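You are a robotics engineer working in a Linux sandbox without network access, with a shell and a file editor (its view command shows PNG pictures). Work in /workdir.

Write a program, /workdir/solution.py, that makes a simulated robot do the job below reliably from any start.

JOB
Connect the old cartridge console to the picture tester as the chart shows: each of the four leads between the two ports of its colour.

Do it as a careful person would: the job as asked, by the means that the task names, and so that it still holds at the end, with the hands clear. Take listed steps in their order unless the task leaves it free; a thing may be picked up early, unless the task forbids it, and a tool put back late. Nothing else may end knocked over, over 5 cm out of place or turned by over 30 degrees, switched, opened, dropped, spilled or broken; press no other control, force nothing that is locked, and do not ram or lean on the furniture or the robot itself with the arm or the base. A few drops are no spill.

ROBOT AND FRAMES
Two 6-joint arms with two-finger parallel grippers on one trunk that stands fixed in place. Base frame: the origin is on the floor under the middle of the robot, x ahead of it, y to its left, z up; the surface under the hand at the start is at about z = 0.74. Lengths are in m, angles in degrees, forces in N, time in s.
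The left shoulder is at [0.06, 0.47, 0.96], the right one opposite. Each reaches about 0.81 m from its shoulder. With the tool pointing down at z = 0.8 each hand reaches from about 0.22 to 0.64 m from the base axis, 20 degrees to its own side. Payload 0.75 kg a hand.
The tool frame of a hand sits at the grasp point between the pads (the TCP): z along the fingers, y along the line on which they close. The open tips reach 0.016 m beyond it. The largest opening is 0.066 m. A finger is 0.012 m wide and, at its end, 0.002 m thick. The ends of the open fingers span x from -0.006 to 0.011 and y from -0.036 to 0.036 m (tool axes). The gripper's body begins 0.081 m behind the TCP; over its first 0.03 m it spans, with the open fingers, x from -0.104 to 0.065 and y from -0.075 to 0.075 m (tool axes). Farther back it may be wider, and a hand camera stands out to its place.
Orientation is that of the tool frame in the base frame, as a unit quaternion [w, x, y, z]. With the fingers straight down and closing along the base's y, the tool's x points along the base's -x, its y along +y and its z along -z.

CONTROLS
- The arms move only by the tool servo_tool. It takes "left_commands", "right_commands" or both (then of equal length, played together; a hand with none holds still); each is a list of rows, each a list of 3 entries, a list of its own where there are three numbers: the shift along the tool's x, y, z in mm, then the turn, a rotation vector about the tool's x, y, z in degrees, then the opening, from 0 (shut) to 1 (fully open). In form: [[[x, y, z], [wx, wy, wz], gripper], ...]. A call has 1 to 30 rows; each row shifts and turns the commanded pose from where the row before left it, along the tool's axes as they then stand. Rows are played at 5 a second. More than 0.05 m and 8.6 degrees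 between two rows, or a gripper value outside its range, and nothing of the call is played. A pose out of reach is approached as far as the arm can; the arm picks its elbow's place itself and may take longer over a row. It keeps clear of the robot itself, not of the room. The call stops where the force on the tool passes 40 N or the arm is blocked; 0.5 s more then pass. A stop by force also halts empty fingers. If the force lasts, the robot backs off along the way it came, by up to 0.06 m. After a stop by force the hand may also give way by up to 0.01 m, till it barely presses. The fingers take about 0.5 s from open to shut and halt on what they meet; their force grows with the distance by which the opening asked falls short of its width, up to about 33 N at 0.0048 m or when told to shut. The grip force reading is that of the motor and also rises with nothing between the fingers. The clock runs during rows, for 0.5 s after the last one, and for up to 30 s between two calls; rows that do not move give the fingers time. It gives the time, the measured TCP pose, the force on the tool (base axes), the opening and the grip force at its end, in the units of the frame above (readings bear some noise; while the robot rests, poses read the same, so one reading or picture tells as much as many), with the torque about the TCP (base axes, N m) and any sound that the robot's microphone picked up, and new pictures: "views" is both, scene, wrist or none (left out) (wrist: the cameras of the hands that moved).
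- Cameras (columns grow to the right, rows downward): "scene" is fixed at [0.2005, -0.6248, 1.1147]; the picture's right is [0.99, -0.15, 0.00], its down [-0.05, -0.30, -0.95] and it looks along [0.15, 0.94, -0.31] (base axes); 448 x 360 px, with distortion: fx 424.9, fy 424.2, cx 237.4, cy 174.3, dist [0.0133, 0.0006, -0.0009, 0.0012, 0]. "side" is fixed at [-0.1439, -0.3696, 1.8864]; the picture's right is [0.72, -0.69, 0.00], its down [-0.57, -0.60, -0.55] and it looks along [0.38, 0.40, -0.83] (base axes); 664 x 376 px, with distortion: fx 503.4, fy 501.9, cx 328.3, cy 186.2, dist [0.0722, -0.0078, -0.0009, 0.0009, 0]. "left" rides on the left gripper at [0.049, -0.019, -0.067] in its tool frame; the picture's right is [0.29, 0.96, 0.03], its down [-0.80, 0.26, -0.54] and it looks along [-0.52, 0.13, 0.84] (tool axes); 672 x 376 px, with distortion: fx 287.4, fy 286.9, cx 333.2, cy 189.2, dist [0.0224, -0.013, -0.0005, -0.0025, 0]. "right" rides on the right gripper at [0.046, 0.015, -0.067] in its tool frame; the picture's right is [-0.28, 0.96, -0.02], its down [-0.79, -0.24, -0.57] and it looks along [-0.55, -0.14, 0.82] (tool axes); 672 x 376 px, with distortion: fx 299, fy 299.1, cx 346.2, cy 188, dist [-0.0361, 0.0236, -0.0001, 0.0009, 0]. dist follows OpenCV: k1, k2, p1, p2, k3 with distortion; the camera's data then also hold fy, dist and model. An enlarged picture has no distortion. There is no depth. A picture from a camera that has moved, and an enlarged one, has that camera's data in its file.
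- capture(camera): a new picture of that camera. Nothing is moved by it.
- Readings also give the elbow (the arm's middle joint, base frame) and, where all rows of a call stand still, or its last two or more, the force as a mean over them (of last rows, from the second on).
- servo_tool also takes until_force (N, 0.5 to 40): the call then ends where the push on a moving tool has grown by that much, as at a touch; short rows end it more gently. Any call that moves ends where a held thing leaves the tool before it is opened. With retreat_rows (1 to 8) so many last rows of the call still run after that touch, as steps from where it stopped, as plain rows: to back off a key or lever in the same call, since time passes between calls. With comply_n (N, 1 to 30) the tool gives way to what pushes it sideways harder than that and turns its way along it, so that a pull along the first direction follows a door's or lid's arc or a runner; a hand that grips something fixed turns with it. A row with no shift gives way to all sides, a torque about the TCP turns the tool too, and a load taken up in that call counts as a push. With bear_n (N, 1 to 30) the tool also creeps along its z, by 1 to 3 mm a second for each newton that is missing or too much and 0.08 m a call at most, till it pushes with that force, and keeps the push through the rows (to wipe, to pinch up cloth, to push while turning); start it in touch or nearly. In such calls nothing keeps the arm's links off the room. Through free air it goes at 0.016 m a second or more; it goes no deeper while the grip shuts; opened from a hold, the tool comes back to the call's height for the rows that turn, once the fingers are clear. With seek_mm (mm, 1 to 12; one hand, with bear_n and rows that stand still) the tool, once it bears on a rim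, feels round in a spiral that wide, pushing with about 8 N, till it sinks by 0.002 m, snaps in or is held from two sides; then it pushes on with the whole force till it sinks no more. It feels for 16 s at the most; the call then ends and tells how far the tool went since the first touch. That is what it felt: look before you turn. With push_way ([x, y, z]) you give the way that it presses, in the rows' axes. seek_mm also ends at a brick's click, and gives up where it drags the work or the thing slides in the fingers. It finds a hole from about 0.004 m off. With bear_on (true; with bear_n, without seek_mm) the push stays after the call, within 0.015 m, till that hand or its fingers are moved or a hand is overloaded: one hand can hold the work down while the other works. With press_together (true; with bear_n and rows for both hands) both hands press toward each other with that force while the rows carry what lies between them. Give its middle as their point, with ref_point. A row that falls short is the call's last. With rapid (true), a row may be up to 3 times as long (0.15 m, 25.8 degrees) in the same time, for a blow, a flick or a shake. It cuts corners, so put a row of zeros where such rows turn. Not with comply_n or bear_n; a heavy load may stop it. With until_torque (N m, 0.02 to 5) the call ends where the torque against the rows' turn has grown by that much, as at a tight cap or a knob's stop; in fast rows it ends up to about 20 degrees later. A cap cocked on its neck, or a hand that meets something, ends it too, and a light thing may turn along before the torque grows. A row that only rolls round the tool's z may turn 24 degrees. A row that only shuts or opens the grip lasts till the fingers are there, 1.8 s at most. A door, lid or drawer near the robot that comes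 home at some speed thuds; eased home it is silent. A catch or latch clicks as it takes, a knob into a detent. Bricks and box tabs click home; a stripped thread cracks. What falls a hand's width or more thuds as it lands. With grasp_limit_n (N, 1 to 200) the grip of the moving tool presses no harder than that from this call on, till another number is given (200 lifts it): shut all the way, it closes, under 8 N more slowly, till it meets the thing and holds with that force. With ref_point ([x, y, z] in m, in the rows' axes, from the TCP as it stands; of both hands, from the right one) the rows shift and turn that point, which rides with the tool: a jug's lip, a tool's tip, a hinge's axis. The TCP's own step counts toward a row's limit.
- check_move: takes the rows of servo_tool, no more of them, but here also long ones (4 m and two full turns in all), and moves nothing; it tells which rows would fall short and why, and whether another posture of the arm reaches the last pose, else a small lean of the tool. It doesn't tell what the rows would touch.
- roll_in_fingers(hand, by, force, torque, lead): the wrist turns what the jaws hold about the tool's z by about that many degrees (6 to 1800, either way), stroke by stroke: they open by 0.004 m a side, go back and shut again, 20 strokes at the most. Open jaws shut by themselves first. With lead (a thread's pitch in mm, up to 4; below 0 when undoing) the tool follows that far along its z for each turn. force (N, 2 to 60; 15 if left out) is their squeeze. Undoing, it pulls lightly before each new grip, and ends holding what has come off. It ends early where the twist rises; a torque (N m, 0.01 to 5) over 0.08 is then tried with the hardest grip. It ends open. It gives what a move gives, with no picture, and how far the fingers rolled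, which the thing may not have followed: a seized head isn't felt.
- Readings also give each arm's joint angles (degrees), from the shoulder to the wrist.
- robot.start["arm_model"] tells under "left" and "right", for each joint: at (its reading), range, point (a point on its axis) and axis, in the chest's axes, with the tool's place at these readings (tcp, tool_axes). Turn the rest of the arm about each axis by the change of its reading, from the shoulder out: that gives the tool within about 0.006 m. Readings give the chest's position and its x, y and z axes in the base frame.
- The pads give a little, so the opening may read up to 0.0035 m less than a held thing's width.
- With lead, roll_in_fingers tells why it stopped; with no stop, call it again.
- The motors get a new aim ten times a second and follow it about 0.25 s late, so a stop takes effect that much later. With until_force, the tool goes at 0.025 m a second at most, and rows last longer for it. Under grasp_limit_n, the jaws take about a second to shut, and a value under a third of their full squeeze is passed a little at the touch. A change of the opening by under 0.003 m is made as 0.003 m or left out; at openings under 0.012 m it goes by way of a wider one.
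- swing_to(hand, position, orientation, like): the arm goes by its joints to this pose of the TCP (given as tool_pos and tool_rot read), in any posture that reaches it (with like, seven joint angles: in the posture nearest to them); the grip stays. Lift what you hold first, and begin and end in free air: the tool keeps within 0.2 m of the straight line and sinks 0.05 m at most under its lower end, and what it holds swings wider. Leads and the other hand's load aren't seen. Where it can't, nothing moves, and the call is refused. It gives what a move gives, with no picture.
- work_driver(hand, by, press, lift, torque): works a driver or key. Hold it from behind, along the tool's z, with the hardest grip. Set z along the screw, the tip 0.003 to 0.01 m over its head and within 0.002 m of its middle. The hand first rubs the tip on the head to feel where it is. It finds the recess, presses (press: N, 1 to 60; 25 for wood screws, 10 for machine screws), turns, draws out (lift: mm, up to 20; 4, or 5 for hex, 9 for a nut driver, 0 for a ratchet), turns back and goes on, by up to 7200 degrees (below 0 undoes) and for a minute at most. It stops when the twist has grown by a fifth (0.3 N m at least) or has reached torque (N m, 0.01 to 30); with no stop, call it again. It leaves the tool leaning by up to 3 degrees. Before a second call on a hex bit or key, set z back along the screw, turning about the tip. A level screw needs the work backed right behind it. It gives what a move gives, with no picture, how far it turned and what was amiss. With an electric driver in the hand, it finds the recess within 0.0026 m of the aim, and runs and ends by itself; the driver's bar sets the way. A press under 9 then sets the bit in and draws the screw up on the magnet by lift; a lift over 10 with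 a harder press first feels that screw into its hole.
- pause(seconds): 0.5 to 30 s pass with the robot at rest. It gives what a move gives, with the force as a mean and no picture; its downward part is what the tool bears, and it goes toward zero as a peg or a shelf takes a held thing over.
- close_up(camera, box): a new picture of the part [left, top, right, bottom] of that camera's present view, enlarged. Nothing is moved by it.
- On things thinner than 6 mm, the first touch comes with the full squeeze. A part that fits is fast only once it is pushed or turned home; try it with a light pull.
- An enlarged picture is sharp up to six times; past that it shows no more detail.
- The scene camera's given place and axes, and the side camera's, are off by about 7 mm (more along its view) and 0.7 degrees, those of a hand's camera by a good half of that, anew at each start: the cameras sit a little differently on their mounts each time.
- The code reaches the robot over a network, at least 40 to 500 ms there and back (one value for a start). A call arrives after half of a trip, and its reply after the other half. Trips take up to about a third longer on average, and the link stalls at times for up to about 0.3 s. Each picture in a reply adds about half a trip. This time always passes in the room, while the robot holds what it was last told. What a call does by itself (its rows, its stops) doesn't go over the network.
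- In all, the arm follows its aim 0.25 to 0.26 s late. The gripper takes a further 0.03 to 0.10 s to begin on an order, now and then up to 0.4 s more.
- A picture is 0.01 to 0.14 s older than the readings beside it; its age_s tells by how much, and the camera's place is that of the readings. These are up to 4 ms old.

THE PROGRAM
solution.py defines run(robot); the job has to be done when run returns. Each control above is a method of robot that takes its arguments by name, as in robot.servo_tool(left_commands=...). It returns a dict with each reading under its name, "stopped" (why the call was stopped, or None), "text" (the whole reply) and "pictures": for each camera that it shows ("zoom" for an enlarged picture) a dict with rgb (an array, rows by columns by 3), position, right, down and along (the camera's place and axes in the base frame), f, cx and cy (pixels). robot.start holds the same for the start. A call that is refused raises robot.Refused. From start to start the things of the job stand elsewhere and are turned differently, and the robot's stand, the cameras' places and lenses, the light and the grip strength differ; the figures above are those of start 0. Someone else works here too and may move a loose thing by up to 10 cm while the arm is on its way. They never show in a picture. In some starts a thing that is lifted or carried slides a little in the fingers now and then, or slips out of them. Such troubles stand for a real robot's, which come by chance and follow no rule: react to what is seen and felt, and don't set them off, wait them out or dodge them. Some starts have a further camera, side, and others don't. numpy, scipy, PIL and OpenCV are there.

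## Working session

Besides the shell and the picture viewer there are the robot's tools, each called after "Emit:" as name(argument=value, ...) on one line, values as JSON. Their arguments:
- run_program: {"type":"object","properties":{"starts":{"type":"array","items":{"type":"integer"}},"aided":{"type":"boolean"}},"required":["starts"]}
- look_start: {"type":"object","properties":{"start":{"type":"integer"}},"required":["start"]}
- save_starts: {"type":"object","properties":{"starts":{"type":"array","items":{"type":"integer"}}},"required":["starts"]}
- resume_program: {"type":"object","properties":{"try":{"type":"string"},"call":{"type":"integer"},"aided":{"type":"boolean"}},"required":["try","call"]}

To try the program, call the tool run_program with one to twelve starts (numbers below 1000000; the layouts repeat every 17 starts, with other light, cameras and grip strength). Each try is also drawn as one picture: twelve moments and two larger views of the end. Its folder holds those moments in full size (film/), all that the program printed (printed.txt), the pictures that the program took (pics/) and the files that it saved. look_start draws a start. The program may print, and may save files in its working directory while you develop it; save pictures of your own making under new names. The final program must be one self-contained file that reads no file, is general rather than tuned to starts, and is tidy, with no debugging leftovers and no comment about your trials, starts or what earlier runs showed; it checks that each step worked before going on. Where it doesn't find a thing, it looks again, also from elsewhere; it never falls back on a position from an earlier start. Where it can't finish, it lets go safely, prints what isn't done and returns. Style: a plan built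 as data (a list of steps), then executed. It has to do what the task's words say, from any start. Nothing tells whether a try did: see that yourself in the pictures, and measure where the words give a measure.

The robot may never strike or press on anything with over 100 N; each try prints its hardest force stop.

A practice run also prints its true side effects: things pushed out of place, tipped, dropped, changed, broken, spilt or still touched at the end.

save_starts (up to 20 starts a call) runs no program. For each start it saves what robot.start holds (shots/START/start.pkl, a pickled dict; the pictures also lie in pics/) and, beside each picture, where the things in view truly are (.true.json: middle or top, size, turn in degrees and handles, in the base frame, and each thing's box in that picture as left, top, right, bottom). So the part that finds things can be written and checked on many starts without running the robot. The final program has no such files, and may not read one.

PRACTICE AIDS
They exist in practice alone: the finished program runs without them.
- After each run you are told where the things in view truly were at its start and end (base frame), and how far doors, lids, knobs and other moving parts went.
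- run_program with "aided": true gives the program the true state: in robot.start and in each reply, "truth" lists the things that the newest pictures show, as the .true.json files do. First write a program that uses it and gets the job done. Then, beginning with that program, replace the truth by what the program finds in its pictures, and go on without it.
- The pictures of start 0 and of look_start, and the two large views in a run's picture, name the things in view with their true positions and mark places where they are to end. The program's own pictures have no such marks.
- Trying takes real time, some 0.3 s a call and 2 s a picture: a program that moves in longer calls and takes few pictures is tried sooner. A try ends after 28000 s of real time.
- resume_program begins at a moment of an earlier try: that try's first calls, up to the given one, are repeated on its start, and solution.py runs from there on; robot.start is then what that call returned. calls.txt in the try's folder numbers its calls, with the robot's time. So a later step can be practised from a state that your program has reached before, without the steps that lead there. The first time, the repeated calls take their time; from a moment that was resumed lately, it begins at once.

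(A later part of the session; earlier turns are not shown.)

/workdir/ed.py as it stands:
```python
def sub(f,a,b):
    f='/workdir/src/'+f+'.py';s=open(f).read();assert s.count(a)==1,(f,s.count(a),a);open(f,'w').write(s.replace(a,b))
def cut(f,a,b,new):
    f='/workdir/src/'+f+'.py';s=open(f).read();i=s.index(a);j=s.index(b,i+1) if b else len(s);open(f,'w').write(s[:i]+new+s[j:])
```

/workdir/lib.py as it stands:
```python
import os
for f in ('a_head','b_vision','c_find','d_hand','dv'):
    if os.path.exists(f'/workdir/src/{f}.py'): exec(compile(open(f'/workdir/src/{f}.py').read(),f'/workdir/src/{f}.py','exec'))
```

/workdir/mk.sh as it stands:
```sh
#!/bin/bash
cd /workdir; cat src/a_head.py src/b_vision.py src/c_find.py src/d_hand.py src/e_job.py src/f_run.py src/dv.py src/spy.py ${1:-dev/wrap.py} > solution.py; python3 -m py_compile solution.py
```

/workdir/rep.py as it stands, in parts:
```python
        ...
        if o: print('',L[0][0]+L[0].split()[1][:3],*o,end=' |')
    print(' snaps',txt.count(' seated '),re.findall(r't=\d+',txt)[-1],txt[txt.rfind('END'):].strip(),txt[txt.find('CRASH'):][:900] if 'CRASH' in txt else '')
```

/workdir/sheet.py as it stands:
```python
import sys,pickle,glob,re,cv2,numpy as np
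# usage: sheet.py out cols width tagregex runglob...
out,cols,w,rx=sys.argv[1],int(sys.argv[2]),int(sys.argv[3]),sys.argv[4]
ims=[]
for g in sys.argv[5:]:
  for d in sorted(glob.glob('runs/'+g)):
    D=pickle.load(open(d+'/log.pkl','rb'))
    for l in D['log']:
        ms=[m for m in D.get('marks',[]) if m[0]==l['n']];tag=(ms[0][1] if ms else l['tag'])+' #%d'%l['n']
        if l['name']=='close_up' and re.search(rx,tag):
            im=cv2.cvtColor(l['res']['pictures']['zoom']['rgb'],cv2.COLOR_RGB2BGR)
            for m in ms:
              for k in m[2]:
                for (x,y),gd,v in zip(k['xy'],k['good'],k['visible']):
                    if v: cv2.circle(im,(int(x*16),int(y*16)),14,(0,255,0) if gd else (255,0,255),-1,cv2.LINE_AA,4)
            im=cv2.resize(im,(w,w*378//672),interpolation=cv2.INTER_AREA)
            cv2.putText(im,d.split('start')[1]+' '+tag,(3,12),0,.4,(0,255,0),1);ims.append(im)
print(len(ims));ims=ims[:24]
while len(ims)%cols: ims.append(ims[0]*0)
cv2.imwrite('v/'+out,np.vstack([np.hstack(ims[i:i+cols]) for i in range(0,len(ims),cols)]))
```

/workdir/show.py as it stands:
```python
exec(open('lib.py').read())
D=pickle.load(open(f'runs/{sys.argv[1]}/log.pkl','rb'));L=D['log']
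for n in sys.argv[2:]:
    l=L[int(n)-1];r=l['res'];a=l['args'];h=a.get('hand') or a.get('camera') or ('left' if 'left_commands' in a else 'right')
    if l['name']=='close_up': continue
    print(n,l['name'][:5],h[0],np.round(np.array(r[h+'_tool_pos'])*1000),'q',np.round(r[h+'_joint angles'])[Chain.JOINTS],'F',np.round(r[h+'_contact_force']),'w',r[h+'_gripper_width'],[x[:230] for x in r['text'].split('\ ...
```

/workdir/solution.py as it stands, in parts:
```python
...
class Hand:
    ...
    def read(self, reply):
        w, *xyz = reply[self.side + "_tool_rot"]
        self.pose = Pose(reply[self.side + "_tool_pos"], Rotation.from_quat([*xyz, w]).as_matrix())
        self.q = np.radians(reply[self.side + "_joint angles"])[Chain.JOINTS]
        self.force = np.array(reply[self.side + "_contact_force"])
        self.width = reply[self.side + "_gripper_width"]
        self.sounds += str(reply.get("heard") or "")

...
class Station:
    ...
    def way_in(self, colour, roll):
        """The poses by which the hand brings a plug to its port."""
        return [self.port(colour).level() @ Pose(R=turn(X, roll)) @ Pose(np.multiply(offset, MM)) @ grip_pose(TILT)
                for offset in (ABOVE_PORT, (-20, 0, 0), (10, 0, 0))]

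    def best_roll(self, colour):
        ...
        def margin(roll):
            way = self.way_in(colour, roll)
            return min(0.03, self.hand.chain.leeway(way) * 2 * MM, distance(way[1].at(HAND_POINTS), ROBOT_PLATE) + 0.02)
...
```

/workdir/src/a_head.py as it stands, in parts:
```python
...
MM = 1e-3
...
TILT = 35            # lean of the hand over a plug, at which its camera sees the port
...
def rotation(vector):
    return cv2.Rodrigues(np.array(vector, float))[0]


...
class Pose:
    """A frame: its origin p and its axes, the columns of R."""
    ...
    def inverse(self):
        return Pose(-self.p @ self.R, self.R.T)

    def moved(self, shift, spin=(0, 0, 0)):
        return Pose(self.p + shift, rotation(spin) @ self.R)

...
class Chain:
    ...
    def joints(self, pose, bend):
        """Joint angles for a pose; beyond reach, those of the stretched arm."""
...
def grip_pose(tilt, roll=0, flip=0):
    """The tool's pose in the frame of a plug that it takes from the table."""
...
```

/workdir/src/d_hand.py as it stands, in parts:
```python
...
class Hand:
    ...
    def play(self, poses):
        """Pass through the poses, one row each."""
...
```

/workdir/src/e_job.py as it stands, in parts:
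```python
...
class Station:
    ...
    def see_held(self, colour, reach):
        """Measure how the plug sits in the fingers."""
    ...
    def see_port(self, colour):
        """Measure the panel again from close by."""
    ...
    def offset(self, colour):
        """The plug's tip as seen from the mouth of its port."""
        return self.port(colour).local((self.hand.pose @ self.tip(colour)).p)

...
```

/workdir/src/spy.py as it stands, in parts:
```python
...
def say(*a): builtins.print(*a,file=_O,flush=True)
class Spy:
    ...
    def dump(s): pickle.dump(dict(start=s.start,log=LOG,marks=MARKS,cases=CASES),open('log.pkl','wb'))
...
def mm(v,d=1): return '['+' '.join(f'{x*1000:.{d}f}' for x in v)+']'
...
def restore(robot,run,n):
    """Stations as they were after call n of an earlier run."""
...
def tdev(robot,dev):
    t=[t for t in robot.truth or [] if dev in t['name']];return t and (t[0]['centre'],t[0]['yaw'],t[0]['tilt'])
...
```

Emit:
run_program(starts=[0,4], aided=true)

```text
start 0: the program ran to its end; ended at 72 s after 49 calls; force stops 0; side effects: av video console plug is still touched; picture: runs/033_start0/film.png
truly, at the start (base frame, m): red lead middle [0.257, 0.157, 0.742]; red plug middle [0.259, 0.441, 0.745], turned 0.0 degrees; red plug middle [0.255, -0.126, 0.745], turned 0.0 degrees; black lead middle [0.322, 0.216, 0.742]; black plug middle [0.345, 0.488, 0.745], turned 18.0 degrees; black plug middle [0.297, -0.063, 0.745], turned -6.0 degrees; yellow lead middle [0.331, 0.152, 0.743]; yellow plug middle [0.328, 0.435, 0.745], turned 0.0 degrees; yellow plug middle [0.334, -0.131, 0.745], turned 1.0 degrees; white lead middle [0.381, 0.189, 0.742]; white plug middle [0.391, 0.472, 0.745], turned -2.0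 degrees; white plug middle [0.371, -0.095, 0.745], turned -2.0 degrees; picture tester middle [0.465, -0.009, 0.782], turned -83.0 degrees; old cartridge console middle [0.465, 0.316, 0.786], turned -82.0 degrees; wiring chart middle [0.663, 0.103, 0.881], turned -91.0 degrees
truly, at the end (base frame, m): red lead middle [0.257, 0.157, 0.742]; red plug middle [0.259, 0.441, 0.745], turned 0.0 degrees; red plug middle [0.255, -0.126, 0.745], turned 0.0 degrees; black lead middle [0.322, 0.216, 0.742]; black plug middle [0.345, 0.488, 0.745], turned 18.0 degrees; black plug middle [0.297, -0.063, 0.745], turned -6.0 degrees; yellow lead middle [0.33, 0.151, 0.751]; yellow plug middle [0.323, 0.43, 0.788], turned 1.0 degrees; yellow plug middle [0.334, -0.131, 0.745], turned 1.0 degrees; white lead middle [0.381, 0.189, 0.742]; white plug middle [0.391, 0.472, 0.745], turned -2.0 degrees; white plug middle [0.371, -0.095, 0.745], turned -2.0 degrees; old cartridge console middle [0.465, 0.316, 0.786], turned -82.0 degrees
truly, parts that move: light switch rocker turns from -7 (shut) to 7 (open) degrees: 7 at the start, 7 to 7 on the way, 7 at the end

start 4: the program ran to its end; ended at 110 s after 90 calls; force stops 0; side effects: av left console plug is still touched; picture: runs/033_start4/film.png
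truly, at the start (base frame, m): red lead middle [0.297, 0.018, 0.739]; red plug middle [0.279, 0.301, 0.743], turned 3.0 degrees; red plug middle [0.313, -0.266, 0.743], turned 3.0 degrees; black lead middle [0.357, 0.082, 0.741]; black plug middle [0.349, 0.361, 0.743], turned 1.0 degrees; black plug middle [0.351, -0.195, 0.743], turned -1.0 degrees; yellow lead middle [0.352, -0.044, 0.74]; yellow plug middle [0.358, 0.237, 0.743], turned 2.0 degrees; yellow plug middle [0.339, -0.325, 0.743], turned 0.0 degrees; white lead middle [0.444, -0.012, 0.739]; white plug middle [0.411, 0.27, 0.743], turned 7.0 degrees; white plug middle [0.476, -0.294, 0.743], turned 7.0 degrees; picture tester middle [0.523, -0.087, 0.779], turned -77.0 degrees; old cartridge console middle [0.523, 0.175, 0.784], turned -89.0 degrees; wiring chart middle [0.711, 0.049, 0.88], turned -86.0 degrees
truly, at the end (base frame, m): red lead middle [0.297, 0.018, 0.739]; red plug middle [0.279, 0.301, 0.743], turned 3.0 degrees; red plug middle [0.313, -0.266, 0.743], turned 3.0 degrees; black lead middle [0.357, 0.082, 0.741]; black plug middle [0.349, 0.361, 0.743], turned 1.0 degrees; black plug middle [0.351, -0.195, 0.743], turned -1.0 degrees; yellow lead middle [0.352, -0.044, 0.74]; yellow plug middle [0.358, 0.238, 0.743], turned 1.0 degrees; yellow plug middle [0.339, -0.325, 0.743], turned 0.0 degrees; white lead middle [0.415, -0.008, 0.747]; white plug middle [0.379, 0.247, 0.78], turned -25.0 degrees; white plug middle [0.475, -0.279, 0.743], turned 7.0 degrees; old cartridge console middle [0.523, 0.175, 0.784], turned -89.0 degrees; picture tester middle [0.523, -0.087, 0.779], turned -77.0 degrees; wiring chart middle [0.711, 0.049, 0.88], turned -86.0 degrees
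```

```bash
cd /workdir; python3 rep.py 033
```

```text
##### 033_start0
 cyel CRASH Traceback (most recent call last): | snaps 0 t=51 END cpu 22 CRASH Traceback (most recent call last):
  File "solution.py", line 1194, in run
    try: _run(robot)
         ~~~~^^^^^^^
  File "solution.py", line 1061, in run
    execute(robot, wiring_plan(tester, console))
    ~~~~~~~^^^^^^^^^^^^^^^^^^^^^^^^^^^^^^^^^^^^^
  File "solution.py", line 1031, in execute
    action(station, colour) if colour else action(station)
    ~~~~~~^^^^^^^^^^^^^^^^^
  File "solution.py", line 986, in connect
    self.present(colour, roll)
    ~~~~~~~~~~~~^^^^^^^^^^^^^^
  File "solution.py", line 918, in present
    self.hand.travel(*self.way_in(self.panel, colour, roll))
                      ~~~~~~~~~~~^^^^^^^^^^^^^^^^^^^^^^^^^^
TypeError: Station.way_in() takes 3 positional arguments but 4 were given

END cpu 22

##### 033_start4
 cwhi aside CRASH Traceback (most recent call last): | snaps 0 t=52 END cpu 28 CRASH Traceback (most recent call last):
  File "solution.py", line 1194, in run
    try: _run(robot)
         ~~~~^^^^^^^
  File "solution.py", line 1061, in run
    execute(robot, wiring_plan(tester, console))
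    ~~~~~~~^^^^^^^^^^^^^^^^^^^^^^^^^^^^^^^^^^^^^
  File "solution.py", line 1031, in execute
    action(station, colour) if colour else action(station)
    ~~~~~~^^^^^^^^^^^^^^^^^
  File "solution.py", line 986, in connect
    self.present(colour, roll)
    ~~~~~~~~~~~~^^^^^^^^^^^^^^
  File "solution.py", line 918, in present
    self.hand.travel(*self.way_in(self.panel, colour, roll))
                      ~~~~~~~~~~~^^^^^^^^^^^^^^^^^^^^^^^^^^
TypeError: Station.way_in() takes 3 positional arguments but 4 were given

END cpu 28
```

```bash
cd /workdir && python3 - <<'E'
exec(open('ed.py').read())
sub('e_job','self.way_in(self.panel, colour, roll)','self.way_in(colour, roll)')
s=open('rep.py').read().replace("txt[txt.find('CRASH'):][:900]","txt[-400:]");open('rep.py','w').write(s)
E
./mk.sh; python3 -m pyflakes solution.py 2>&1 | head
```

```text
python3.13: No module named pyflakes
```

Emit:
run_program(starts=[0,4], aided=true)

```text
start 0: the program ran to its end; ended at 134 s after 109 calls; force stops 0; side effects: av video console plug is still touched; picture: runs/034_start0/film.png
truly, at the start (base frame, m): red lead middle [0.257, 0.157, 0.742]; red plug middle [0.259, 0.441, 0.745], turned 0.0 degrees; red plug middle [0.255, -0.126, 0.745], turned 0.0 degrees; black lead middle [0.322, 0.216, 0.742]; black plug middle [0.345, 0.488, 0.745], turned 18.0 degrees; black plug middle [0.297, -0.063, 0.745], turned -6.0 degrees; yellow lead middle [0.331, 0.152, 0.743]; yellow plug middle [0.328, 0.435, 0.745], turned 0.0 degrees; yellow plug middle [0.334, -0.131, 0.745], turned 1.0 degrees; white lead middle [0.381, 0.189, 0.742]; white plug middle [0.391, 0.472, 0.745], turned -2.0 degrees; white plug middle [0.371, -0.095, 0.745],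 turned -2.0 degrees; picture tester middle [0.465, -0.009, 0.782], turned -83.0 degrees; old cartridge console middle [0.465, 0.316, 0.786], turned -82.0 degrees; wiring chart middle [0.663, 0.103, 0.881], turned -91.0 degrees
truly, at the end (base frame, m): red lead middle [0.257, 0.157, 0.742]; red plug middle [0.259, 0.441, 0.745], turned 0.0 degrees; red plug middle [0.255, -0.126, 0.745], turned 0.0 degrees; black lead middle [0.322, 0.216, 0.742]; black plug middle [0.345, 0.488, 0.745], turned 18.0 degrees; black plug middle [0.297, -0.063, 0.745], turned -6.0 degrees; yellow lead middle [0.313, 0.149, 0.752]; yellow plug middle [0.371, 0.32, 0.784], turned -104.0 degrees; yellow plug middle [0.329, -0.12, 0.745], turned -180.0 degrees; white lead middle [0.38, 0.189, 0.742]; white plug middle [0.39, 0.471, 0.745], turned -9.0 degrees; white plug middle [0.371, -0.095, 0.745], turned -2.0 degrees; old cartridge console middle [0.447, 0.32, 0.786], turned -84.0 degrees; picture tester middle [0.465, -0.009, 0.782], turned -83.0 degrees; wiring chart middle [0.663, 0.103, 0.881], turned -91.0 degrees
truly, parts that move: light switch rocker turns from -7 (shut) to 7 (open) degrees: 7 at the start, 7 to 7 on the way, 7 at the end

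start 4: the program ran to its end; ended at 201 s after 186 calls; force stops 0; side effects: av left console plug is still touched; picture: runs/034_start4/film.png
truly, at the start (base frame, m): red lead middle [0.297, 0.018, 0.739]; red plug middle [0.279, 0.301, 0.743], turned 3.0 degrees; red plug middle [0.313, -0.266, 0.743], turned 3.0 degrees; black lead middle [0.357, 0.082, 0.741]; black plug middle [0.349, 0.361, 0.743], turned 1.0 degrees; black plug middle [0.351, -0.195, 0.743], turned -1.0 degrees; yellow lead middle [0.352, -0.044, 0.74]; yellow plug middle [0.358, 0.237, 0.743], turned 2.0 degrees; yellow plug middle [0.339, -0.325, 0.743], turned 0.0 degrees; white lead middle [0.444, -0.012, 0.739]; white plug middle [0.411, 0.27, 0.743], turned 7.0 degrees; white plug middle [0.476, -0.294, 0.743], turned 7.0 degrees; picture tester middle [0.523, -0.087, 0.779], turned -77.0 degrees; old cartridge console middle [0.523, 0.175, 0.784], turned -89.0 degrees; wiring chart middle [0.711, 0.049, 0.88], turned -86.0 degrees
truly, at the end (base frame, m): red lead middle [0.297, 0.018, 0.739]; red plug middle [0.279, 0.301, 0.743], turned 3.0 degrees; red plug middle [0.313, -0.266, 0.743], turned 3.0 degrees; black lead middle [0.356, 0.082, 0.741]; black plug middle [0.349, 0.361, 0.743], turned 1.0 degrees; black plug middle [0.351, -0.195, 0.743], turned -1.0 degrees; yellow lead middle [0.352, -0.044, 0.74]; yellow plug middle [0.358, 0.237, 0.743], turned 2.0 degrees; yellow plug middle [0.339, -0.325, 0.743], turned 0.0 degrees; white lead middle [0.409, -0.017, 0.744]; white plug middle [0.45, 0.148, 0.771], turned -76.0 degrees; white plug middle [0.475, -0.279, 0.743], turned 7.0 degrees; old cartridge console middle [0.522, 0.176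, 0.784], turned -89.0 degrees; picture tester middle [0.523, -0.087, 0.779], turned -77.0 degrees; wiring chart middle [0.711, 0.049, 0.88], turned -86.0 degrees
```

```bash
cd /workdir; python3 rep.py 034
```

```text
##### 034_start0
 cyel #109 !! the port is not where it was p8 | snaps 0 t=51 END cpu 30 
##### 034_start4
 cwhi aside #186 !! the port is not where it was st21 p13x2 | snaps 0 t=52 END cpu 36 
```

```bash
cd /workdir && tail -42 runs/034_start0/out.txt | cut -c1-150; tail -75 runs/034_start4/out.txt | grep -v steer| cut -c1-150; python3 sheet.py a.png 4 420 'held' '034_start0';  python3 sheet.py b.png 4 420 'held' '034_start4'
```

```text
  #60 held [10.6 0.1 24.6] tilt 33.6 yaw 0.1 45 1.0 tip[-12.3 -1.2 2.9] ang[-0.1 -5.9] F[1 -2 -2] f1193
  #61 port d[-1.2 -2.9 1.4] 191 0.9 tip[-11.2 1.7 1.6] ang[0.2 -6.3] F[1 -2 -2]
  #67 port d[0.3 -1.0 0.4] 201 0.92 tip[-3.9 1.0 -0.1] ang[1.0 -4.3] F[1 -0 1]
  #68 steer tip[-2.4 0.8 -1.0] ang[0.7 -4.0] F[-2 1 1]
  #69 steer tip[-1.0 -1.3 -0.6] ang[0.5 -3.8] F[-0 -1 1]
  #70 steer tip[0.4 -1.5 0.0] ang[0.7 -3.2] F[-1 0 2]
  #71 steer tip[0.5 -1.6 0.1] ang[0.2 -3.0] F[-1 -2 -0]
  #72 steer tip[0.9 -0.5 -0.9] ang[0.8 -2.8] F[-1 -1 3]
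  #73 steer tip[1.0 -0.4 -1.1] ang[0.7 -2.8] F[-3 -0 2]
  #74 steer tip[1.3 -0.8 -1.3] ang[1.0 -2.6] F[-6 -0 5]
  #75 steer tip[1.7 -0.2 -0.9] ang[0.3 -2.1] F[-1 -3 -4]
  #76 held [10.3 0.4 24.8] tilt 33.4 yaw -0.0 44 1.0 tip[1.5 -0.5 -1.1] ang[0.4 -2.0] F[-1 -3 -4] f1193
  #77 port d[0.3 -0.8 0.3] 190 0.95 tip[1.2 0.3 -1.3] ang[0.4 -2.2] F[-1 -3 -4]
  #78 push 5.0 tip[1.5 0.9 2.2] ang[-0.5 -1.7] F[-1 -2 -2] ([0.465, 0.316, 0.786], -82.0, 0)
  #79 held [9.1 0.4 26.7] tilt 39.9 yaw -0.0 43 1.0 tip[1.4 0.6 -0.9] ang[-1.2 -8.0] F[-1 -2 -2] f1206
  #80 port d[0.1 0.2 0.1] 190 0.95 tip[1.3 0.4 -1.0] ang[-1.1 -8.1] F[-1 -2 -2]
  #81 push 5.2 tip[2.7 0.0 -0.4] ang[-1.2 -8.1] F[1 -1 -5] ([0.465, 0.316, 0.786], -82.0, 0)
  #82 held [8.6 0.6 27.1] tilt 41.3 yaw 0.4 42 1.0 tip[2.4 -0.3 -1.1] ang[-1.8 -9.4] F[1 -1 -5] f1234
  #83 port d[-0.2 -0.1 -0.3] 179 0.95 tip[2.6 -0.2 -0.9] ang[-1.8 -9.4] F[1 -1 -5]
  #84 push 5.5 tip[3.7 0.2 -0.7] ang[-1.4 -9.5] F[-5 -1 -1] ([0.465, 0.316, 0.786], -82.0, 0)
  #85 held [8.6 0.7 26.8] tilt 42.8 yaw 0.3 41 1.0 tip[3.5 0.2 -0.7] ang[-1.4 -11.0] F[-5 -1 -1] f1248
  #86 port d[0.3 0.4 0.3] 173 0.95 tip[3.2 -0.2 -1.0] ang[-1.3 -11.0] F[-5 -1 -1]
  #87 push 5.8 tip[3.4 0.3 -1.8] ang[-1.6 -10.9] F[-1 -2 -4] ([0.465, 0.316, 0.786], -82.0, 0)
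  #88 held [8.6 1.1 26.5] tilt 40.5 yaw 0.4 41 1.0 tip[3.3 -0.1 -1.2] ang[-1.5 -8.6] F[-1 -2 -4] f1234
  #89 port d[-0.2 0.1 -0.2] 172 0.95 tip[3.5 -0.2 -1.0] ang[-1.3 -8.6] F[-1 -2 -4]
  #90 push 6.0 tip[4.3 0.3 -1.5] ang[-1.3 -8.6] F[-1 -4 -4] ([0.465, 0.316, 0.786], -82.0, 0)
  #91 held [8.4 0.6 26.0] tilt 39.7 yaw 0.4 39 1.0 tip[4.0 0.8 -1.1] ang[-1.3 -7.8] F[-1 -4 -4] f1221
  #92 port d[-0.1 1.1 -0.1] 172 0.96 tip[4.0 -0.2 -1.0] ang[-0.9 -7.8] F[-1 -4 -4]
  #93 push 6.2 tip[5.8 -0.7 -1.4] ang[-0.6 -8.0] F[-2 -1 -6] ([0.465, 0.316, 0.786], -82.0, 0)
  #94 held [9.2 0.7 26.4] tilt 38.6 yaw 1.5 34 0.79 tip[6.7 -0.9 -1.2] ang[-1.6 -6.8] F[-2 -1 -6] f1234
  #95 port d[0.2 -0.4 0.2] 162 0.94 tip[6.5 -0.5 -1.4] ang[-1.9 -6.7] F[-2 -1 -6]
  #96 push 6.5 tip[7.5 0.2 -1.7] ang[-2.0 -6.5] F[-4 -1 -6] ([0.465, 0.316, 0.786], -82.0, 0)
  #97 held [7.6 0.9 24.5] tilt 37.4 yaw 0.8 32 1.0 tip[5.2 0.2 -0.8] ang[-1.2 -5.4] F[-4 -1 -6] f1221
  #98 port d[-0.1 0.5 0.2] 167 0.93 tip[5.1 -0.2 -1.0] ang[-0.7 -5.3] F[-4 -1 -6]
  #99 push 6.8 tip[5.7 1.7 -1.6] ang[-0.5 -5.2] F[-2 -2 -7] ([0.465, 0.317, 0.786], -84.0, 0)
  #100 held [10.8 0.8 25.4] tilt 26.3 yaw 1.2 35 0.74 tip[8.9 2.0 0.8] ang[0.1 5.9] F[-2 -2 -7] f1220
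  #101 port d[-2.1 6.4 4.6] 93 0.54 tip[11.0 -4.3 -3.7] ang[0.4 6.4] F[-2 -2 -7]
  #108 held [7.6 0.5 25.8] tilt 40.5 yaw -0.2 35 1.0 tip[-16.1 -2.5 -2.0] ang[-1.8 -11.8] F[-8 -0 0] f1193
  #109 port d[-5.7 3.4 -5.4] 20 0.08 tip[-10.4 -5.9 3.5] ang[-2.1 -11.8] F[-8 -0 0]
  #109 port d[-13.7 7.1 -3.5] 38 0.15 tip[-2.4 -9.6 1.6] ang[-1.8 -11.8] F[-8 -0 0]
  #109 SETBACK the port is not where it was
END cpu 30
  #100 port d[2.8 2.8 1.0] 120 0.83 tip[-15.9 -2.9 2.4] ang[0.0 -3.1] F[3 -3 -2]
  #106 port d[0.4 0.3 0.5] 174 0.85 tip[-4.3 -0.6 0.1] ang[-0.1 -0.9] F[2 -3 -3]
  #115 held [13.5 0.7 22.1] tilt 40.3 yaw -0.5 54 1.0 tip[1.2 -1.0 -0.4] ang[0.1 0.1] F[-7 4 2] f1025
  #116 port d[0.3 0.1 -0.1] 172 0.88 tip[0.9 -1.1 -0.3] ang[0.1 0.1] F[-7 4 2]
  #122 held [13.5 0.3 22.2] tilt 39.9 yaw -0.6 54 1.0 tip[0.9 0.1 -0.7] ang[0.0 0.4] F[-6 3 2] f1034
  #123 port d[-0.0 0.3 -0.1] 176 0.9 tip[0.9 -0.2 -0.6] ang[0.0 0.5] F[-6 3 2]
  #124 push 5.0 tip[2.0 0.3 -1.1] ang[-0.8 0.4] F[-4 -1 -2] ([0.523, 0.175, 0.784], -89.0, 0)
  #125 held [13.9 0.6 21.4] tilt 37.4 yaw -0.3 52 0.96 tip[1.8 -0.1 0.1] ang[-1.1 2.9] F[-4 -1 -2] f1025
  #126 port d[0.1 -0.2 -0.1] 173 0.92 tip[1.7 0.1 0.1] ang[-1.1 2.9] F[-4 -1 -2]
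  #127 push 5.2 tip[2.1 0.1 -1.4] ang[-0.7 2.8] F[-2 -1 -2] ([0.523, 0.175, 0.784], -89.0, 0)
  #128 held [14.7 0.6 20.5] tilt 34.5 yaw -0.2 53 0.95 tip[2.1 0.1 0.2] ang[-0.8 5.7] F[-2 -1 -2] f1007
  #129 port d[0.1 0.0 0.2] 173 0.91 tip[2.0 0.0 0.0] ang[-0.8 5.7] F[-2 -1 -2]
  #130 push 5.5 tip[2.4 0.1 -1.0] ang[-1.2 5.8] F[-3 -3 -2] ([0.523, 0.175, 0.784], -89.0, 0)
  #131 held [14.6 0.4 19.7] tilt 32.6 yaw -0.2 50 0.94 tip[1.9 0.4 -0.2] ang[-1.2 7.6] F[-3 -3 -2] f983
  #132 port d[-0.3 0.4 -0.2] 173 0.91 tip[2.1 -0.0 0.0] ang[-1.2 7.7] F[-3 -3 -2]
  #133 push 5.8 tip[2.8 -0.2 -0.5] ang[-1.6 7.6] F[-3 -1 -4] ([0.523, 0.175, 0.784], -89.0, 0)
  #134 held [15.0 0.3 19.3] tilt 30.9 yaw -0.3 51 0.94 tip[2.8 -0.2 0.3] ang[-1.6 9.3] F[-3 -1 -4] f975
  #135 port d[0.3 -0.1 0.2] 164 0.91 tip[2.5 -0.1 0.1] ang[-1.6 9.3] F[-3 -1 -4]
  #136 push 6.0 tip[3.0 0.0 -1.1] ang[-1.8 9.2] F[-3 -2 -2] ([0.523, 0.175, 0.784], -89.0, 0)
  #137 held [15.5 0.4 18.5] tilt 28.3 yaw -0.1 49 0.92 tip[2.7 -0.1 0.2] ang[-2.0 11.8] F[-3 -2 -2] f967
  #138 port d[0.1 -0.0 -0.0] 169 0.92 tip[2.6 -0.0 0.3] ang[-2.0 11.8] F[-3 -2 -2]
  #139 push 6.2 tip[3.1 -0.0 -0.8] ang[-2.1 11.9] F[-4 -3 -1] ([0.523, 0.175, 0.784], -89.0, 0)
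  #140 held [15.9 0.4 17.7] tilt 26.0 yaw -0.1 48 0.91 tip[2.8 -0.0 0.4] ang[-2.1 14.0] F[-4 -3 -1] f945
  #141 port d[0.1 0.0 0.1] 171 0.92 tip[2.6 -0.0 0.3] ang[-2.1 14.0] F[-4 -3 -1]
  #142 push 6.5 tip[2.9 0.0 -0.5] ang[-2.3 13.9] F[-2 -1 -4] ([0.523, 0.175, 0.784], -89.0, 0)
  #143 held [15.9 0.5 16.9] tilt 24.4 yaw -0.1 48 0.91 tip[2.3 -0.2 0.3] ang[-2.4 15.5] F[-2 -1 -4] f937
  #144 port d[-0.2 -0.1 -0.0] 173 0.93 tip[2.5 -0.1 0.4] ang[-2.4 15.5] F[-2 -1 -4]
  #145 push 6.8 tip[3.1 0.3 -0.5] ang[-2.9 15.4] F[-3 -4 -4] ([0.523, 0.175, 0.784], -89.0, 0)
  #146 held [16.0 0.8 16.0] tilt 21.6 yaw 0.0 46 0.9 tip[2.5 0.0 0.6] ang[-3.0 18.1] F[-3 -4 -4] f923
  #147 port d[0.1 0.1 0.2] 176 0.93 tip[2.3 -0.0 0.4] ang[-3.0 18.0] F[-3 -4 -4]
  #148 push 7.0 tip[2.4 -0.0 -1.0] ang[-3.2 18.0] F[-3 -1 -4] ([0.523, 0.175, 0.784], -89.0, 0)
  #149 held [16.6 0.6 15.1] tilt 17.6 yaw -0.4 48 0.92 tip[2.0 0.1 0.6] ang[-2.9 21.7] F[-3 -1 -4] f923
  #150 port d[0.2 0.2 -0.2] 177 0.93 tip[1.9 -0.0 0.8] ang[-2.9 21.8] F[-3 -1 -4]
  #157 held [15.9 0.6 15.1] tilt 19.2 yaw -0.1 45 0.92 tip[-13.4 -0.4 1.0] ang[0.3 6.4] F[-1 2 1] f916
  #158 port d[-0.1 -4.9 2.6] 122 0.85 tip[-13.2 4.5 -1.7] ang[0.7 6.1] F[-1 2 1]
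  #164 port d[-0.3 -2.0 0.9] 101 0.52 tip[-2.9 2.3 -1.7] ang[0.7 1.2] F[-1 2 -0]
  #173 held [16.3 0.5 14.8] tilt 18.6 yaw -0.1 47 0.94 tip[0.3 -0.1 -0.5] ang[0.2 0.5] F[-3 0 -2] f923
  #174 port d[0.1 -0.5 -0.1] 123 0.57 tip[0.2 0.5 -0.4] ang[0.2 0.6] F[-3 0 -2]
  #175 push 5.0 tip[1.1 1.1 1.6] ang[-0.2 0.6] F[-4 0 -7] ([0.522, 0.176, 0.784], -89.0, 0)
  #176 held [15.8 0.6 15.6] tilt 20.9 yaw -0.2 42 0.86 tip[0.8 1.0 0.4] ang[-0.2 -1.6] F[-4 0 -7] f916
  #177 port d[-1.0 1.1 0.4] 98 0.55 tip[2.2 -0.0 0.0] ang[0.4 -1.0] F[-4 0 -7]
  #178 push 5.2 tip[3.1 -0.1 -1.0] ang[0.3 -1.2] F[-4 -2 -3] ([0.522, 0.176, 0.784], -89.0, 0)
  #179 held [16.0 0.7 15.0] tilt 18.6 yaw -0.2 42 0.86 tip[3.1 -0.1 0.1] ang[0.3 1.0] F[-4 -2 -3] f923
  #180 port d[0.2 -0.6 1.2] 85 0.49 tip[2.9 0.5 -1.2] ang[0.4 1.6] F[-4 -2 -3]
  #180 port d[0.3 -0.2 -1.4] 91 0.53 tip[2.8 0.1 1.5] ang[0.4 1.7] F[-4 -2 -3]
  #181 push 5.5 tip[2.9 0.1 0.5] ang[0.2 2.0] F[-1 -2 -4] ([0.522, 0.176, 0.784], -89.0, 0)
  #182 held [16.7 0.2 14.3] tilt 16.0 yaw -0.1 49 0.96 tip[3.2 0.5 1.8] ang[0.1 4.6] F[-1 -2 -4] f916
  #183 port d[0.0 0.3 2.3] 93 0.54 tip[3.2 0.2 -0.5] ang[0.1 4.6] F[-1 -2 -4]
  #184 push 5.8 tip[3.8 0.5 -2.3] ang[-0.4 4.4] F[-3 -2 -4] ([0.522, 0.176, 0.784], -89.0, 0)
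  #185 held [16.9 0.7 12.7] tilt 12.4 yaw -0.1 49 1.0 tip[3.3 0.0 -0.3] ang[-0.4 8.0] F[-3 -2 -4] f909
  #186 port d[0.2 -0.3 0.3] 86 0.49 tip[3.1 0.3 -0.6] ang[-0.4 8.5] F[-3 -2 -4]
  #186 port d[0.4 3.6 -2.6] 72 0.4 tip[3.0 -3.5 2.3] ang[-0.3 8.4] F[-3 -2 -4]
  #186 SETBACK the port is not where it was
END cpu 36
12
19
```

View /workdir/v/b.png

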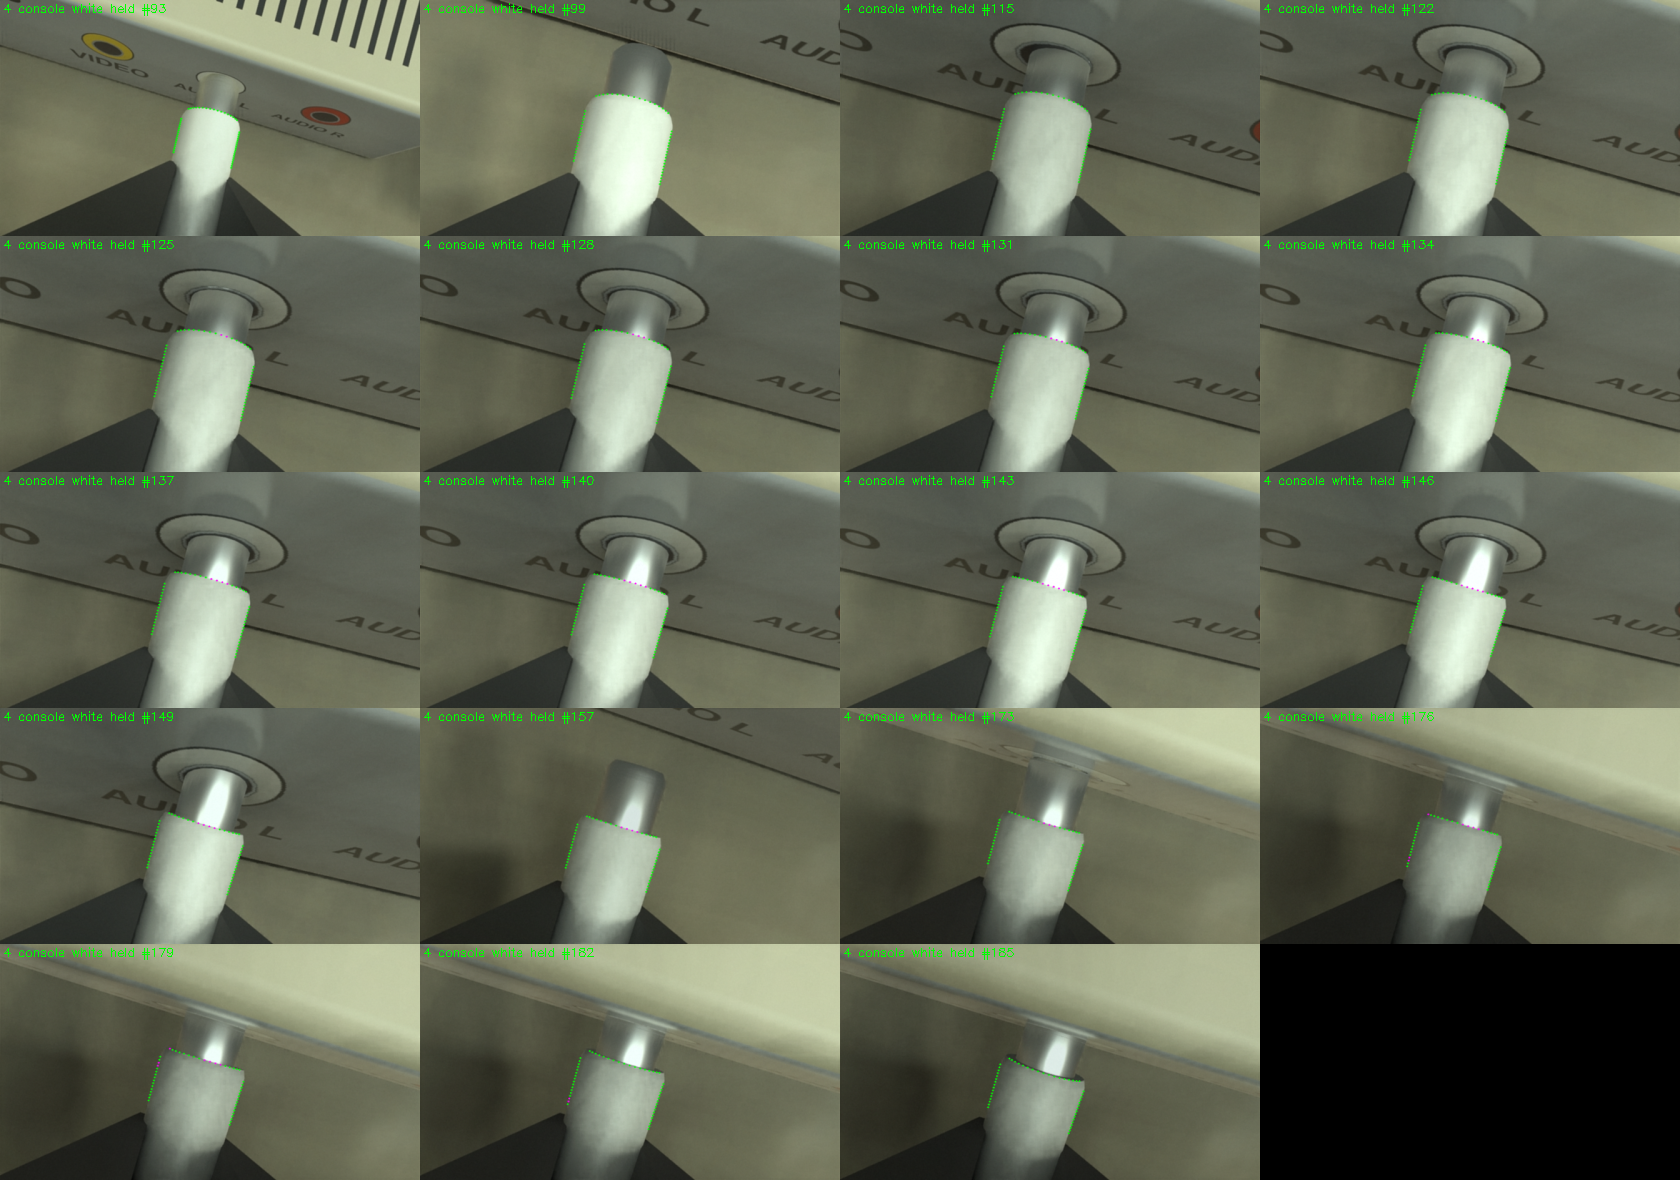

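```bash
cd /workdir && cat > dev/g1.py <<'E'
def dev3(robot,dev):
    t=tdev(robot,dev);return np.r_[np.array(t[0][:2])*1000,t[1]] if t else np.zeros(3)
def rock2(h,middle,part,spins,comp=True):
    P=[];bend=np.copysign(1,h.q[4]);prev=h.chain.joints(middle,bend)
    for v in spins:
        pose=middle@part@Pose(R=rotation(np.radians(v)))@part.inverse()
        P.append(pose)
    h.play(P)
def run(robot):
  try:
    robot=Spy(robot);S=restore(robot,RUN,N);s=S[DEV=='console'];h=s.hand;c=COL
    s.held=grip_pose(TILT).inverse();s.see_held(c,9*MM);s.see_port(c);s.see_held(c,3*MM);s.see_port(c)
    d0=dev3(robot,DEV);o=[];R=s.panel.R
    for i in range(14):
        tip=s.tip(c);depth=s.offset(c)[0];part=tip@Pose(X*-depth/2)
        ax=(h.pose@tip).R[:,0];push=-h.force@R[:,0]
        ahead=np.clip((F0+DF*i-push)/3,-1,1.5)*MM
        up=(ax@R[:,2])*0.024*0.7
        middle=(h.aim@part).moved(R[:,0]*ahead+R[:,2]*up,-R[:,2]*(ax@R[:,1])*0.5)@part.inverse()
        v={'twist':X*12,'roll':s.held.R[2]*7,'yaw':Z*4,'both':X*10+Z*3}[KIND]*(-1)**i
        rock2(h,middle,part,[v*k for k in [.5,1,.5,0,-.5,-1,-.5,0]*2])
        s.see_held(c,3*MM);s.see_port(c)
        o.append('%.0f/%.1f/%.0f'%(-h.force@R[:,0],s.offset(c)[0]*1000,np.degrees(np.arcsin(s.held.R[2,0]))))
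        if 'snap' in h.sounds: break
  except Exception: say('VAR',traceback.format_exc()[-200:].replace('\n',' '))
  finally: say('VAR',KIND,*o,'snap' in h.sounds,mm(s.held.p),dev3(robot,DEV)-d0);robot.dump()
E
cat > var.sh <<'E'
#!/bin/bash
cd /workdir; (echo "$2"; cat $1) > /tmp/var.py; ./mk.sh /tmp/var.py
E
chmod +x var.sh; ./var.sh dev/g1.py "RUN,N,DEV,COL,KIND,F0,DF='034_start4',123,'console','white','twist',6,.4"
```

```text
(no output)
```

Emit:
resume_program(try="034_start4", call=123, aided=true)

```text
start 4: the program ran to its end; ended at 173 s after 28 calls; force stops 0; side effects: av left console plug is still touched; picture: runs/035_start4/film.png
truly, at the start (base frame, m): red lead middle [0.297, 0.018, 0.739]; red plug middle [0.279, 0.301, 0.743], turned 3.0 degrees; red plug middle [0.313, -0.266, 0.743], turned 3.0 degrees; black lead middle [0.357, 0.082, 0.741]; black plug middle [0.349, 0.361, 0.743], turned 1.0 degrees; black plug middle [0.351, -0.195, 0.743], turned -1.0 degrees; yellow lead middle [0.352, -0.044, 0.74]; yellow plug middle [0.358, 0.237, 0.743], turned 2.0 degrees; yellow plug middle [0.339, -0.325, 0.743], turned 0.0 degrees; white lead middle [0.444, -0.012, 0.739]; white plug middle [0.411, 0.27, 0.743], turned 7.0 degrees; white plug middle [0.476, -0.294, 0.743], turned 7.0 degrees; picture tester middle [0.523, -0.087, 0.779], turned -77.0 degrees; old cartridge console middle [0.523, 0.175, 0.784], turned -89.0 degrees; wiring chart middle [0.711, 0.049, 0.88], turned -86.0 degrees
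truly, at the end (base frame, m): red lead middle [0.297, 0.018, 0.739]; red plug middle [0.279, 0.301, 0.743], turned 3.0 degrees; red plug middle [0.313, -0.266, 0.743], turned 3.0 degrees; black lead middle [0.356, 0.082, 0.741]; black plug middle [0.349, 0.361, 0.743], turned 1.0 degrees; black plug middle [0.351, -0.195, 0.743], turned -1.0 degrees; yellow lead middle [0.352, -0.044, 0.74]; yellow plug middle [0.358, 0.237, 0.743], turned 2.0 degrees; yellow plug middle [0.339, -0.325, 0.743], turned 0.0 degrees; white lead middle [0.41, -0.017, 0.745]; white plug middle [0.454, 0.147, 0.773], turned -88.0 degrees; white plug middle [0.475, -0.279, 0.743], turned 7.0 degrees; old cartridge console middle [0.522, 0.176, 0.784], turned -90.0 degrees; picture tester middle [0.523, -0.087, 0.779], turned -77.0 degrees; wiring chart middle [0.711, 0.049, 0.88], turned -86.0 degrees
```

```bash
cd /workdir && grep VAR runs/035*/out.txt; ./var.sh dev/g1.py "RUN,N,DEV,COL,KIND,F0,DF='034_start4',123,'console','white','roll',6,.4"
```

```text
VAR twist 1/1.3/34 6/1.9/32 3/1.3/35 6/1.9/37 2/3.1/41 8/4.1/40 1/5.7/41 7/7.8/40 True [13.5 0.4 21.5] [-1.  1. -1.]
```

Emit:
resume_program(try="034_start4", call=123, aided=true)

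```text
start 4: the program ran to its end; ended at 181 s after 34 calls; force stops 0; side effects: av left console plug is still touched; picture: runs/036_start4/film.png
truly, at the start (base frame, m): red lead middle [0.297, 0.018, 0.739]; red plug middle [0.279, 0.301, 0.743], turned 3.0 degrees; red plug middle [0.313, -0.266, 0.743], turned 3.0 degrees; black lead middle [0.357, 0.082, 0.741]; black plug middle [0.349, 0.361, 0.743], turned 1.0 degrees; black plug middle [0.351, -0.195, 0.743], turned -1.0 degrees; yellow lead middle [0.352, -0.044, 0.74]; yellow plug middle [0.358, 0.237, 0.743], turned 2.0 degrees; yellow plug middle [0.339, -0.325, 0.743], turned 0.0 degrees; white lead middle [0.444, -0.012, 0.739]; white plug middle [0.411, 0.27, 0.743], turned 7.0 degrees; white plug middle [0.476, -0.294, 0.743], turned 7.0 degrees; picture tester middle [0.523, -0.087, 0.779], turned -77.0 degrees; old cartridge console middle [0.523, 0.175, 0.784], turned -89.0 degrees; wiring chart middle [0.711, 0.049, 0.88], turned -86.0 degrees
truly, at the end (base frame, m): red lead middle [0.297, 0.018, 0.739]; red plug middle [0.279, 0.301, 0.743], turned 3.0 degrees; red plug middle [0.313, -0.266, 0.743], turned 3.0 degrees; black lead middle [0.356, 0.082, 0.741]; black plug middle [0.349, 0.361, 0.743], turned 1.0 degrees; black plug middle [0.351, -0.195, 0.743], turned -1.0 degrees; yellow lead middle [0.352, -0.044, 0.74]; yellow plug middle [0.358, 0.237, 0.743], turned 2.0 degrees; yellow plug middle [0.339, -0.325, 0.743], turned 0.0 degrees; white lead middle [0.411, -0.017, 0.745]; white plug middle [0.455, 0.147, 0.773], turned -88.0 degrees; white plug middle [0.475, -0.279, 0.743], turned 7.0 degrees; old cartridge console middle [0.523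, 0.175, 0.784], turned -89.0 degrees; picture tester middle [0.523, -0.087, 0.779], turned -77.0 degrees; wiring chart middle [0.711, 0.049, 0.88], turned -86.0 degrees
```

```bash
cd /workdir && grep VAR runs/036*/out.txt
```

```text
VAR roll 6/1.8/39 2/2.4/37 6/2.8/37 2/3.1/37 7/3.2/37 4/3.7/37 5/3.8/38 4/4.8/38 5/5.9/39 4/7.7/40 True [13.1 0.1 21.4] [0. 0. 0.]
```

```bash
cd /workdir && sed -i "s/'roll':s.held.R\[2\]\*7,/'roll':s.held.R[2]*7,'roll10':s.held.R[2]*10,/" dev/g1.py; ./var.sh dev/g1.py "RUN,N,DEV,COL,KIND,F0,DF='034_start0',77,'console','yellow','roll10',7,.4"
```

```text
(no output)
```

Emit:
resume_program(try="034_start0", call=77, aided=true)

```text
start 0: the program ran to its end; ended at 139 s after 31 calls; force stops 0; side effects: av video console plug is still touched; picture: runs/037_start0/film.png
truly, at the start (base frame, m): red lead middle [0.257, 0.157, 0.742]; red plug middle [0.259, 0.441, 0.745], turned 0.0 degrees; red plug middle [0.255, -0.126, 0.745], turned 0.0 degrees; black lead middle [0.322, 0.216, 0.742]; black plug middle [0.345, 0.488, 0.745], turned 18.0 degrees; black plug middle [0.297, -0.063, 0.745], turned -6.0 degrees; yellow lead middle [0.331, 0.152, 0.743]; yellow plug middle [0.328, 0.435, 0.745], turned 0.0 degrees; yellow plug middle [0.334, -0.131, 0.745], turned 1.0 degrees; white lead middle [0.381, 0.189, 0.742]; white plug middle [0.391, 0.472, 0.745], turned -2.0 degrees; white plug middle [0.371, -0.095, 0.745], turned -2.0 degrees; picture tester middle [0.465, -0.009, 0.782], turned -83.0 degrees; old cartridge console middle [0.465, 0.316, 0.786], turned -82.0 degrees; wiring chart middle [0.663, 0.103, 0.881], turned -91.0 degrees
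truly, at the end (base frame, m): red lead middle [0.257, 0.157, 0.742]; red plug middle [0.259, 0.441, 0.745], turned 0.0 degrees; red plug middle [0.255, -0.126, 0.745], turned 0.0 degrees; black lead middle [0.322, 0.216, 0.742]; black plug middle [0.345, 0.488, 0.745], turned 18.0 degrees; black plug middle [0.297, -0.063, 0.745], turned -6.0 degrees; yellow lead middle [0.319, 0.15, 0.749]; yellow plug middle [0.397, 0.319, 0.776], turned -88.0 degrees; yellow plug middle [0.329, -0.12, 0.745], turned -180.0 degrees; white lead middle [0.381, 0.189, 0.742]; white plug middle [0.391, 0.472, 0.745], turned -2.0 degrees; white plug middle [0.371, -0.095, 0.745], turned -2.0 degrees; old cartridge console middle [0.466, 0.316, 0.786], turned -82.0 degrees; picture tester middle [0.465, -0.009, 0.782], turned -83.0 degrees; wiring chart middle [0.663, 0.103, 0.881], turned -91.0 degrees
truly, parts that move: light switch rocker turns from -7 (shut) to 7 (open) degrees: 7 at the start, 7 to 7 on the way, 7 at the end
```

```bash
cd /workdir && grep VAR runs/037*/out.txt; python3 show.py 034_start0 59 66 75 | cut -c1-120; ./var.sh dev/g1.py "RUN,N,DEV,COL,KIND,F0,DF='034_start4',123,'console','white','roll10',7,.4"
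```

```text
VAR roll10 8/0.1/33 2/0.1/31 3/0.1/30 5/0.6/29 8/1.5/32 2/3.5/34 6/4.2/35 2/9.1/25 8/7.3/33 True [8.7 0.7 24.3] [1. 0. 0.]
59 servo l [378. 314. 794.] q [ 35.  14. 138. -80.  16. -61.] F [ 2. -2. -2.] w 0.0097 ["left joints allow a turn about 
66 servo l [385. 313. 792.] q [ 36.  16. 138. -88.  18. -52.] F [ 1. -0.  2.] w 0.0097 ["left joints allow a turn about 
75 servo l [390. 313. 790.] q [ 36.  17. 138. -99.  19. -42.] F [-1. -3. -4.] w 0.0097 ["left joints allow a turn about 
```

Emit:
resume_program(try="034_start4", call=123, aided=true)

```text
start 4: the program ran to its end; ended at 173 s after 28 calls; force stops 0; side effects: av left console plug is still touched; picture: runs/038_start4/film.png
truly, at the start (base frame, m): red lead middle [0.297, 0.018, 0.739]; red plug middle [0.279, 0.301, 0.743], turned 3.0 degrees; red plug middle [0.313, -0.266, 0.743], turned 3.0 degrees; black lead middle [0.357, 0.082, 0.741]; black plug middle [0.349, 0.361, 0.743], turned 1.0 degrees; black plug middle [0.351, -0.195, 0.743], turned -1.0 degrees; yellow lead middle [0.352, -0.044, 0.74]; yellow plug middle [0.358, 0.237, 0.743], turned 2.0 degrees; yellow plug middle [0.339, -0.325, 0.743], turned 0.0 degrees; white lead middle [0.444, -0.012, 0.739]; white plug middle [0.411, 0.27, 0.743], turned 7.0 degrees; white plug middle [0.476, -0.294, 0.743], turned 7.0 degrees; picture tester middle [0.523, -0.087, 0.779], turned -77.0 degrees; old cartridge console middle [0.523, 0.175, 0.784], turned -89.0 degrees; wiring chart middle [0.711, 0.049, 0.88], turned -86.0 degrees
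truly, at the end (base frame, m): red lead middle [0.297, 0.018, 0.739]; red plug middle [0.279, 0.301, 0.743], turned 3.0 degrees; red plug middle [0.313, -0.266, 0.743], turned 3.0 degrees; black lead middle [0.356, 0.082, 0.741]; black plug middle [0.349, 0.361, 0.743], turned 1.0 degrees; black plug middle [0.351, -0.196, 0.743], turned -1.0 degrees; yellow lead middle [0.352, -0.044, 0.74]; yellow plug middle [0.358, 0.237, 0.743], turned 2.0 degrees; yellow plug middle [0.339, -0.325, 0.743], turned 0.0 degrees; white lead middle [0.41, -0.017, 0.745]; white plug middle [0.454, 0.147, 0.773], turned -87.0 degrees; white plug middle [0.475, -0.279, 0.743], turned 7.0 degrees; old cartridge console middle [0.522, 0.176, 0.784], turned -90.0 degrees; picture tester middle [0.523, -0.087, 0.779], turned -77.0 degrees; wiring chart middle [0.711, 0.049, 0.88], turned -86.0 degrees
```

```bash
cd /workdir && grep VAR runs/038*/out.txt
```

```text
VAR roll10 5/2.3/38 1/3.0/35 6/3.1/36 1/3.5/36 6/3.8/38 2/5.1/39 6/6.9/42 1/7.8/40 True [11.6 0.4 21.0] [-1.  1. -1.]
```

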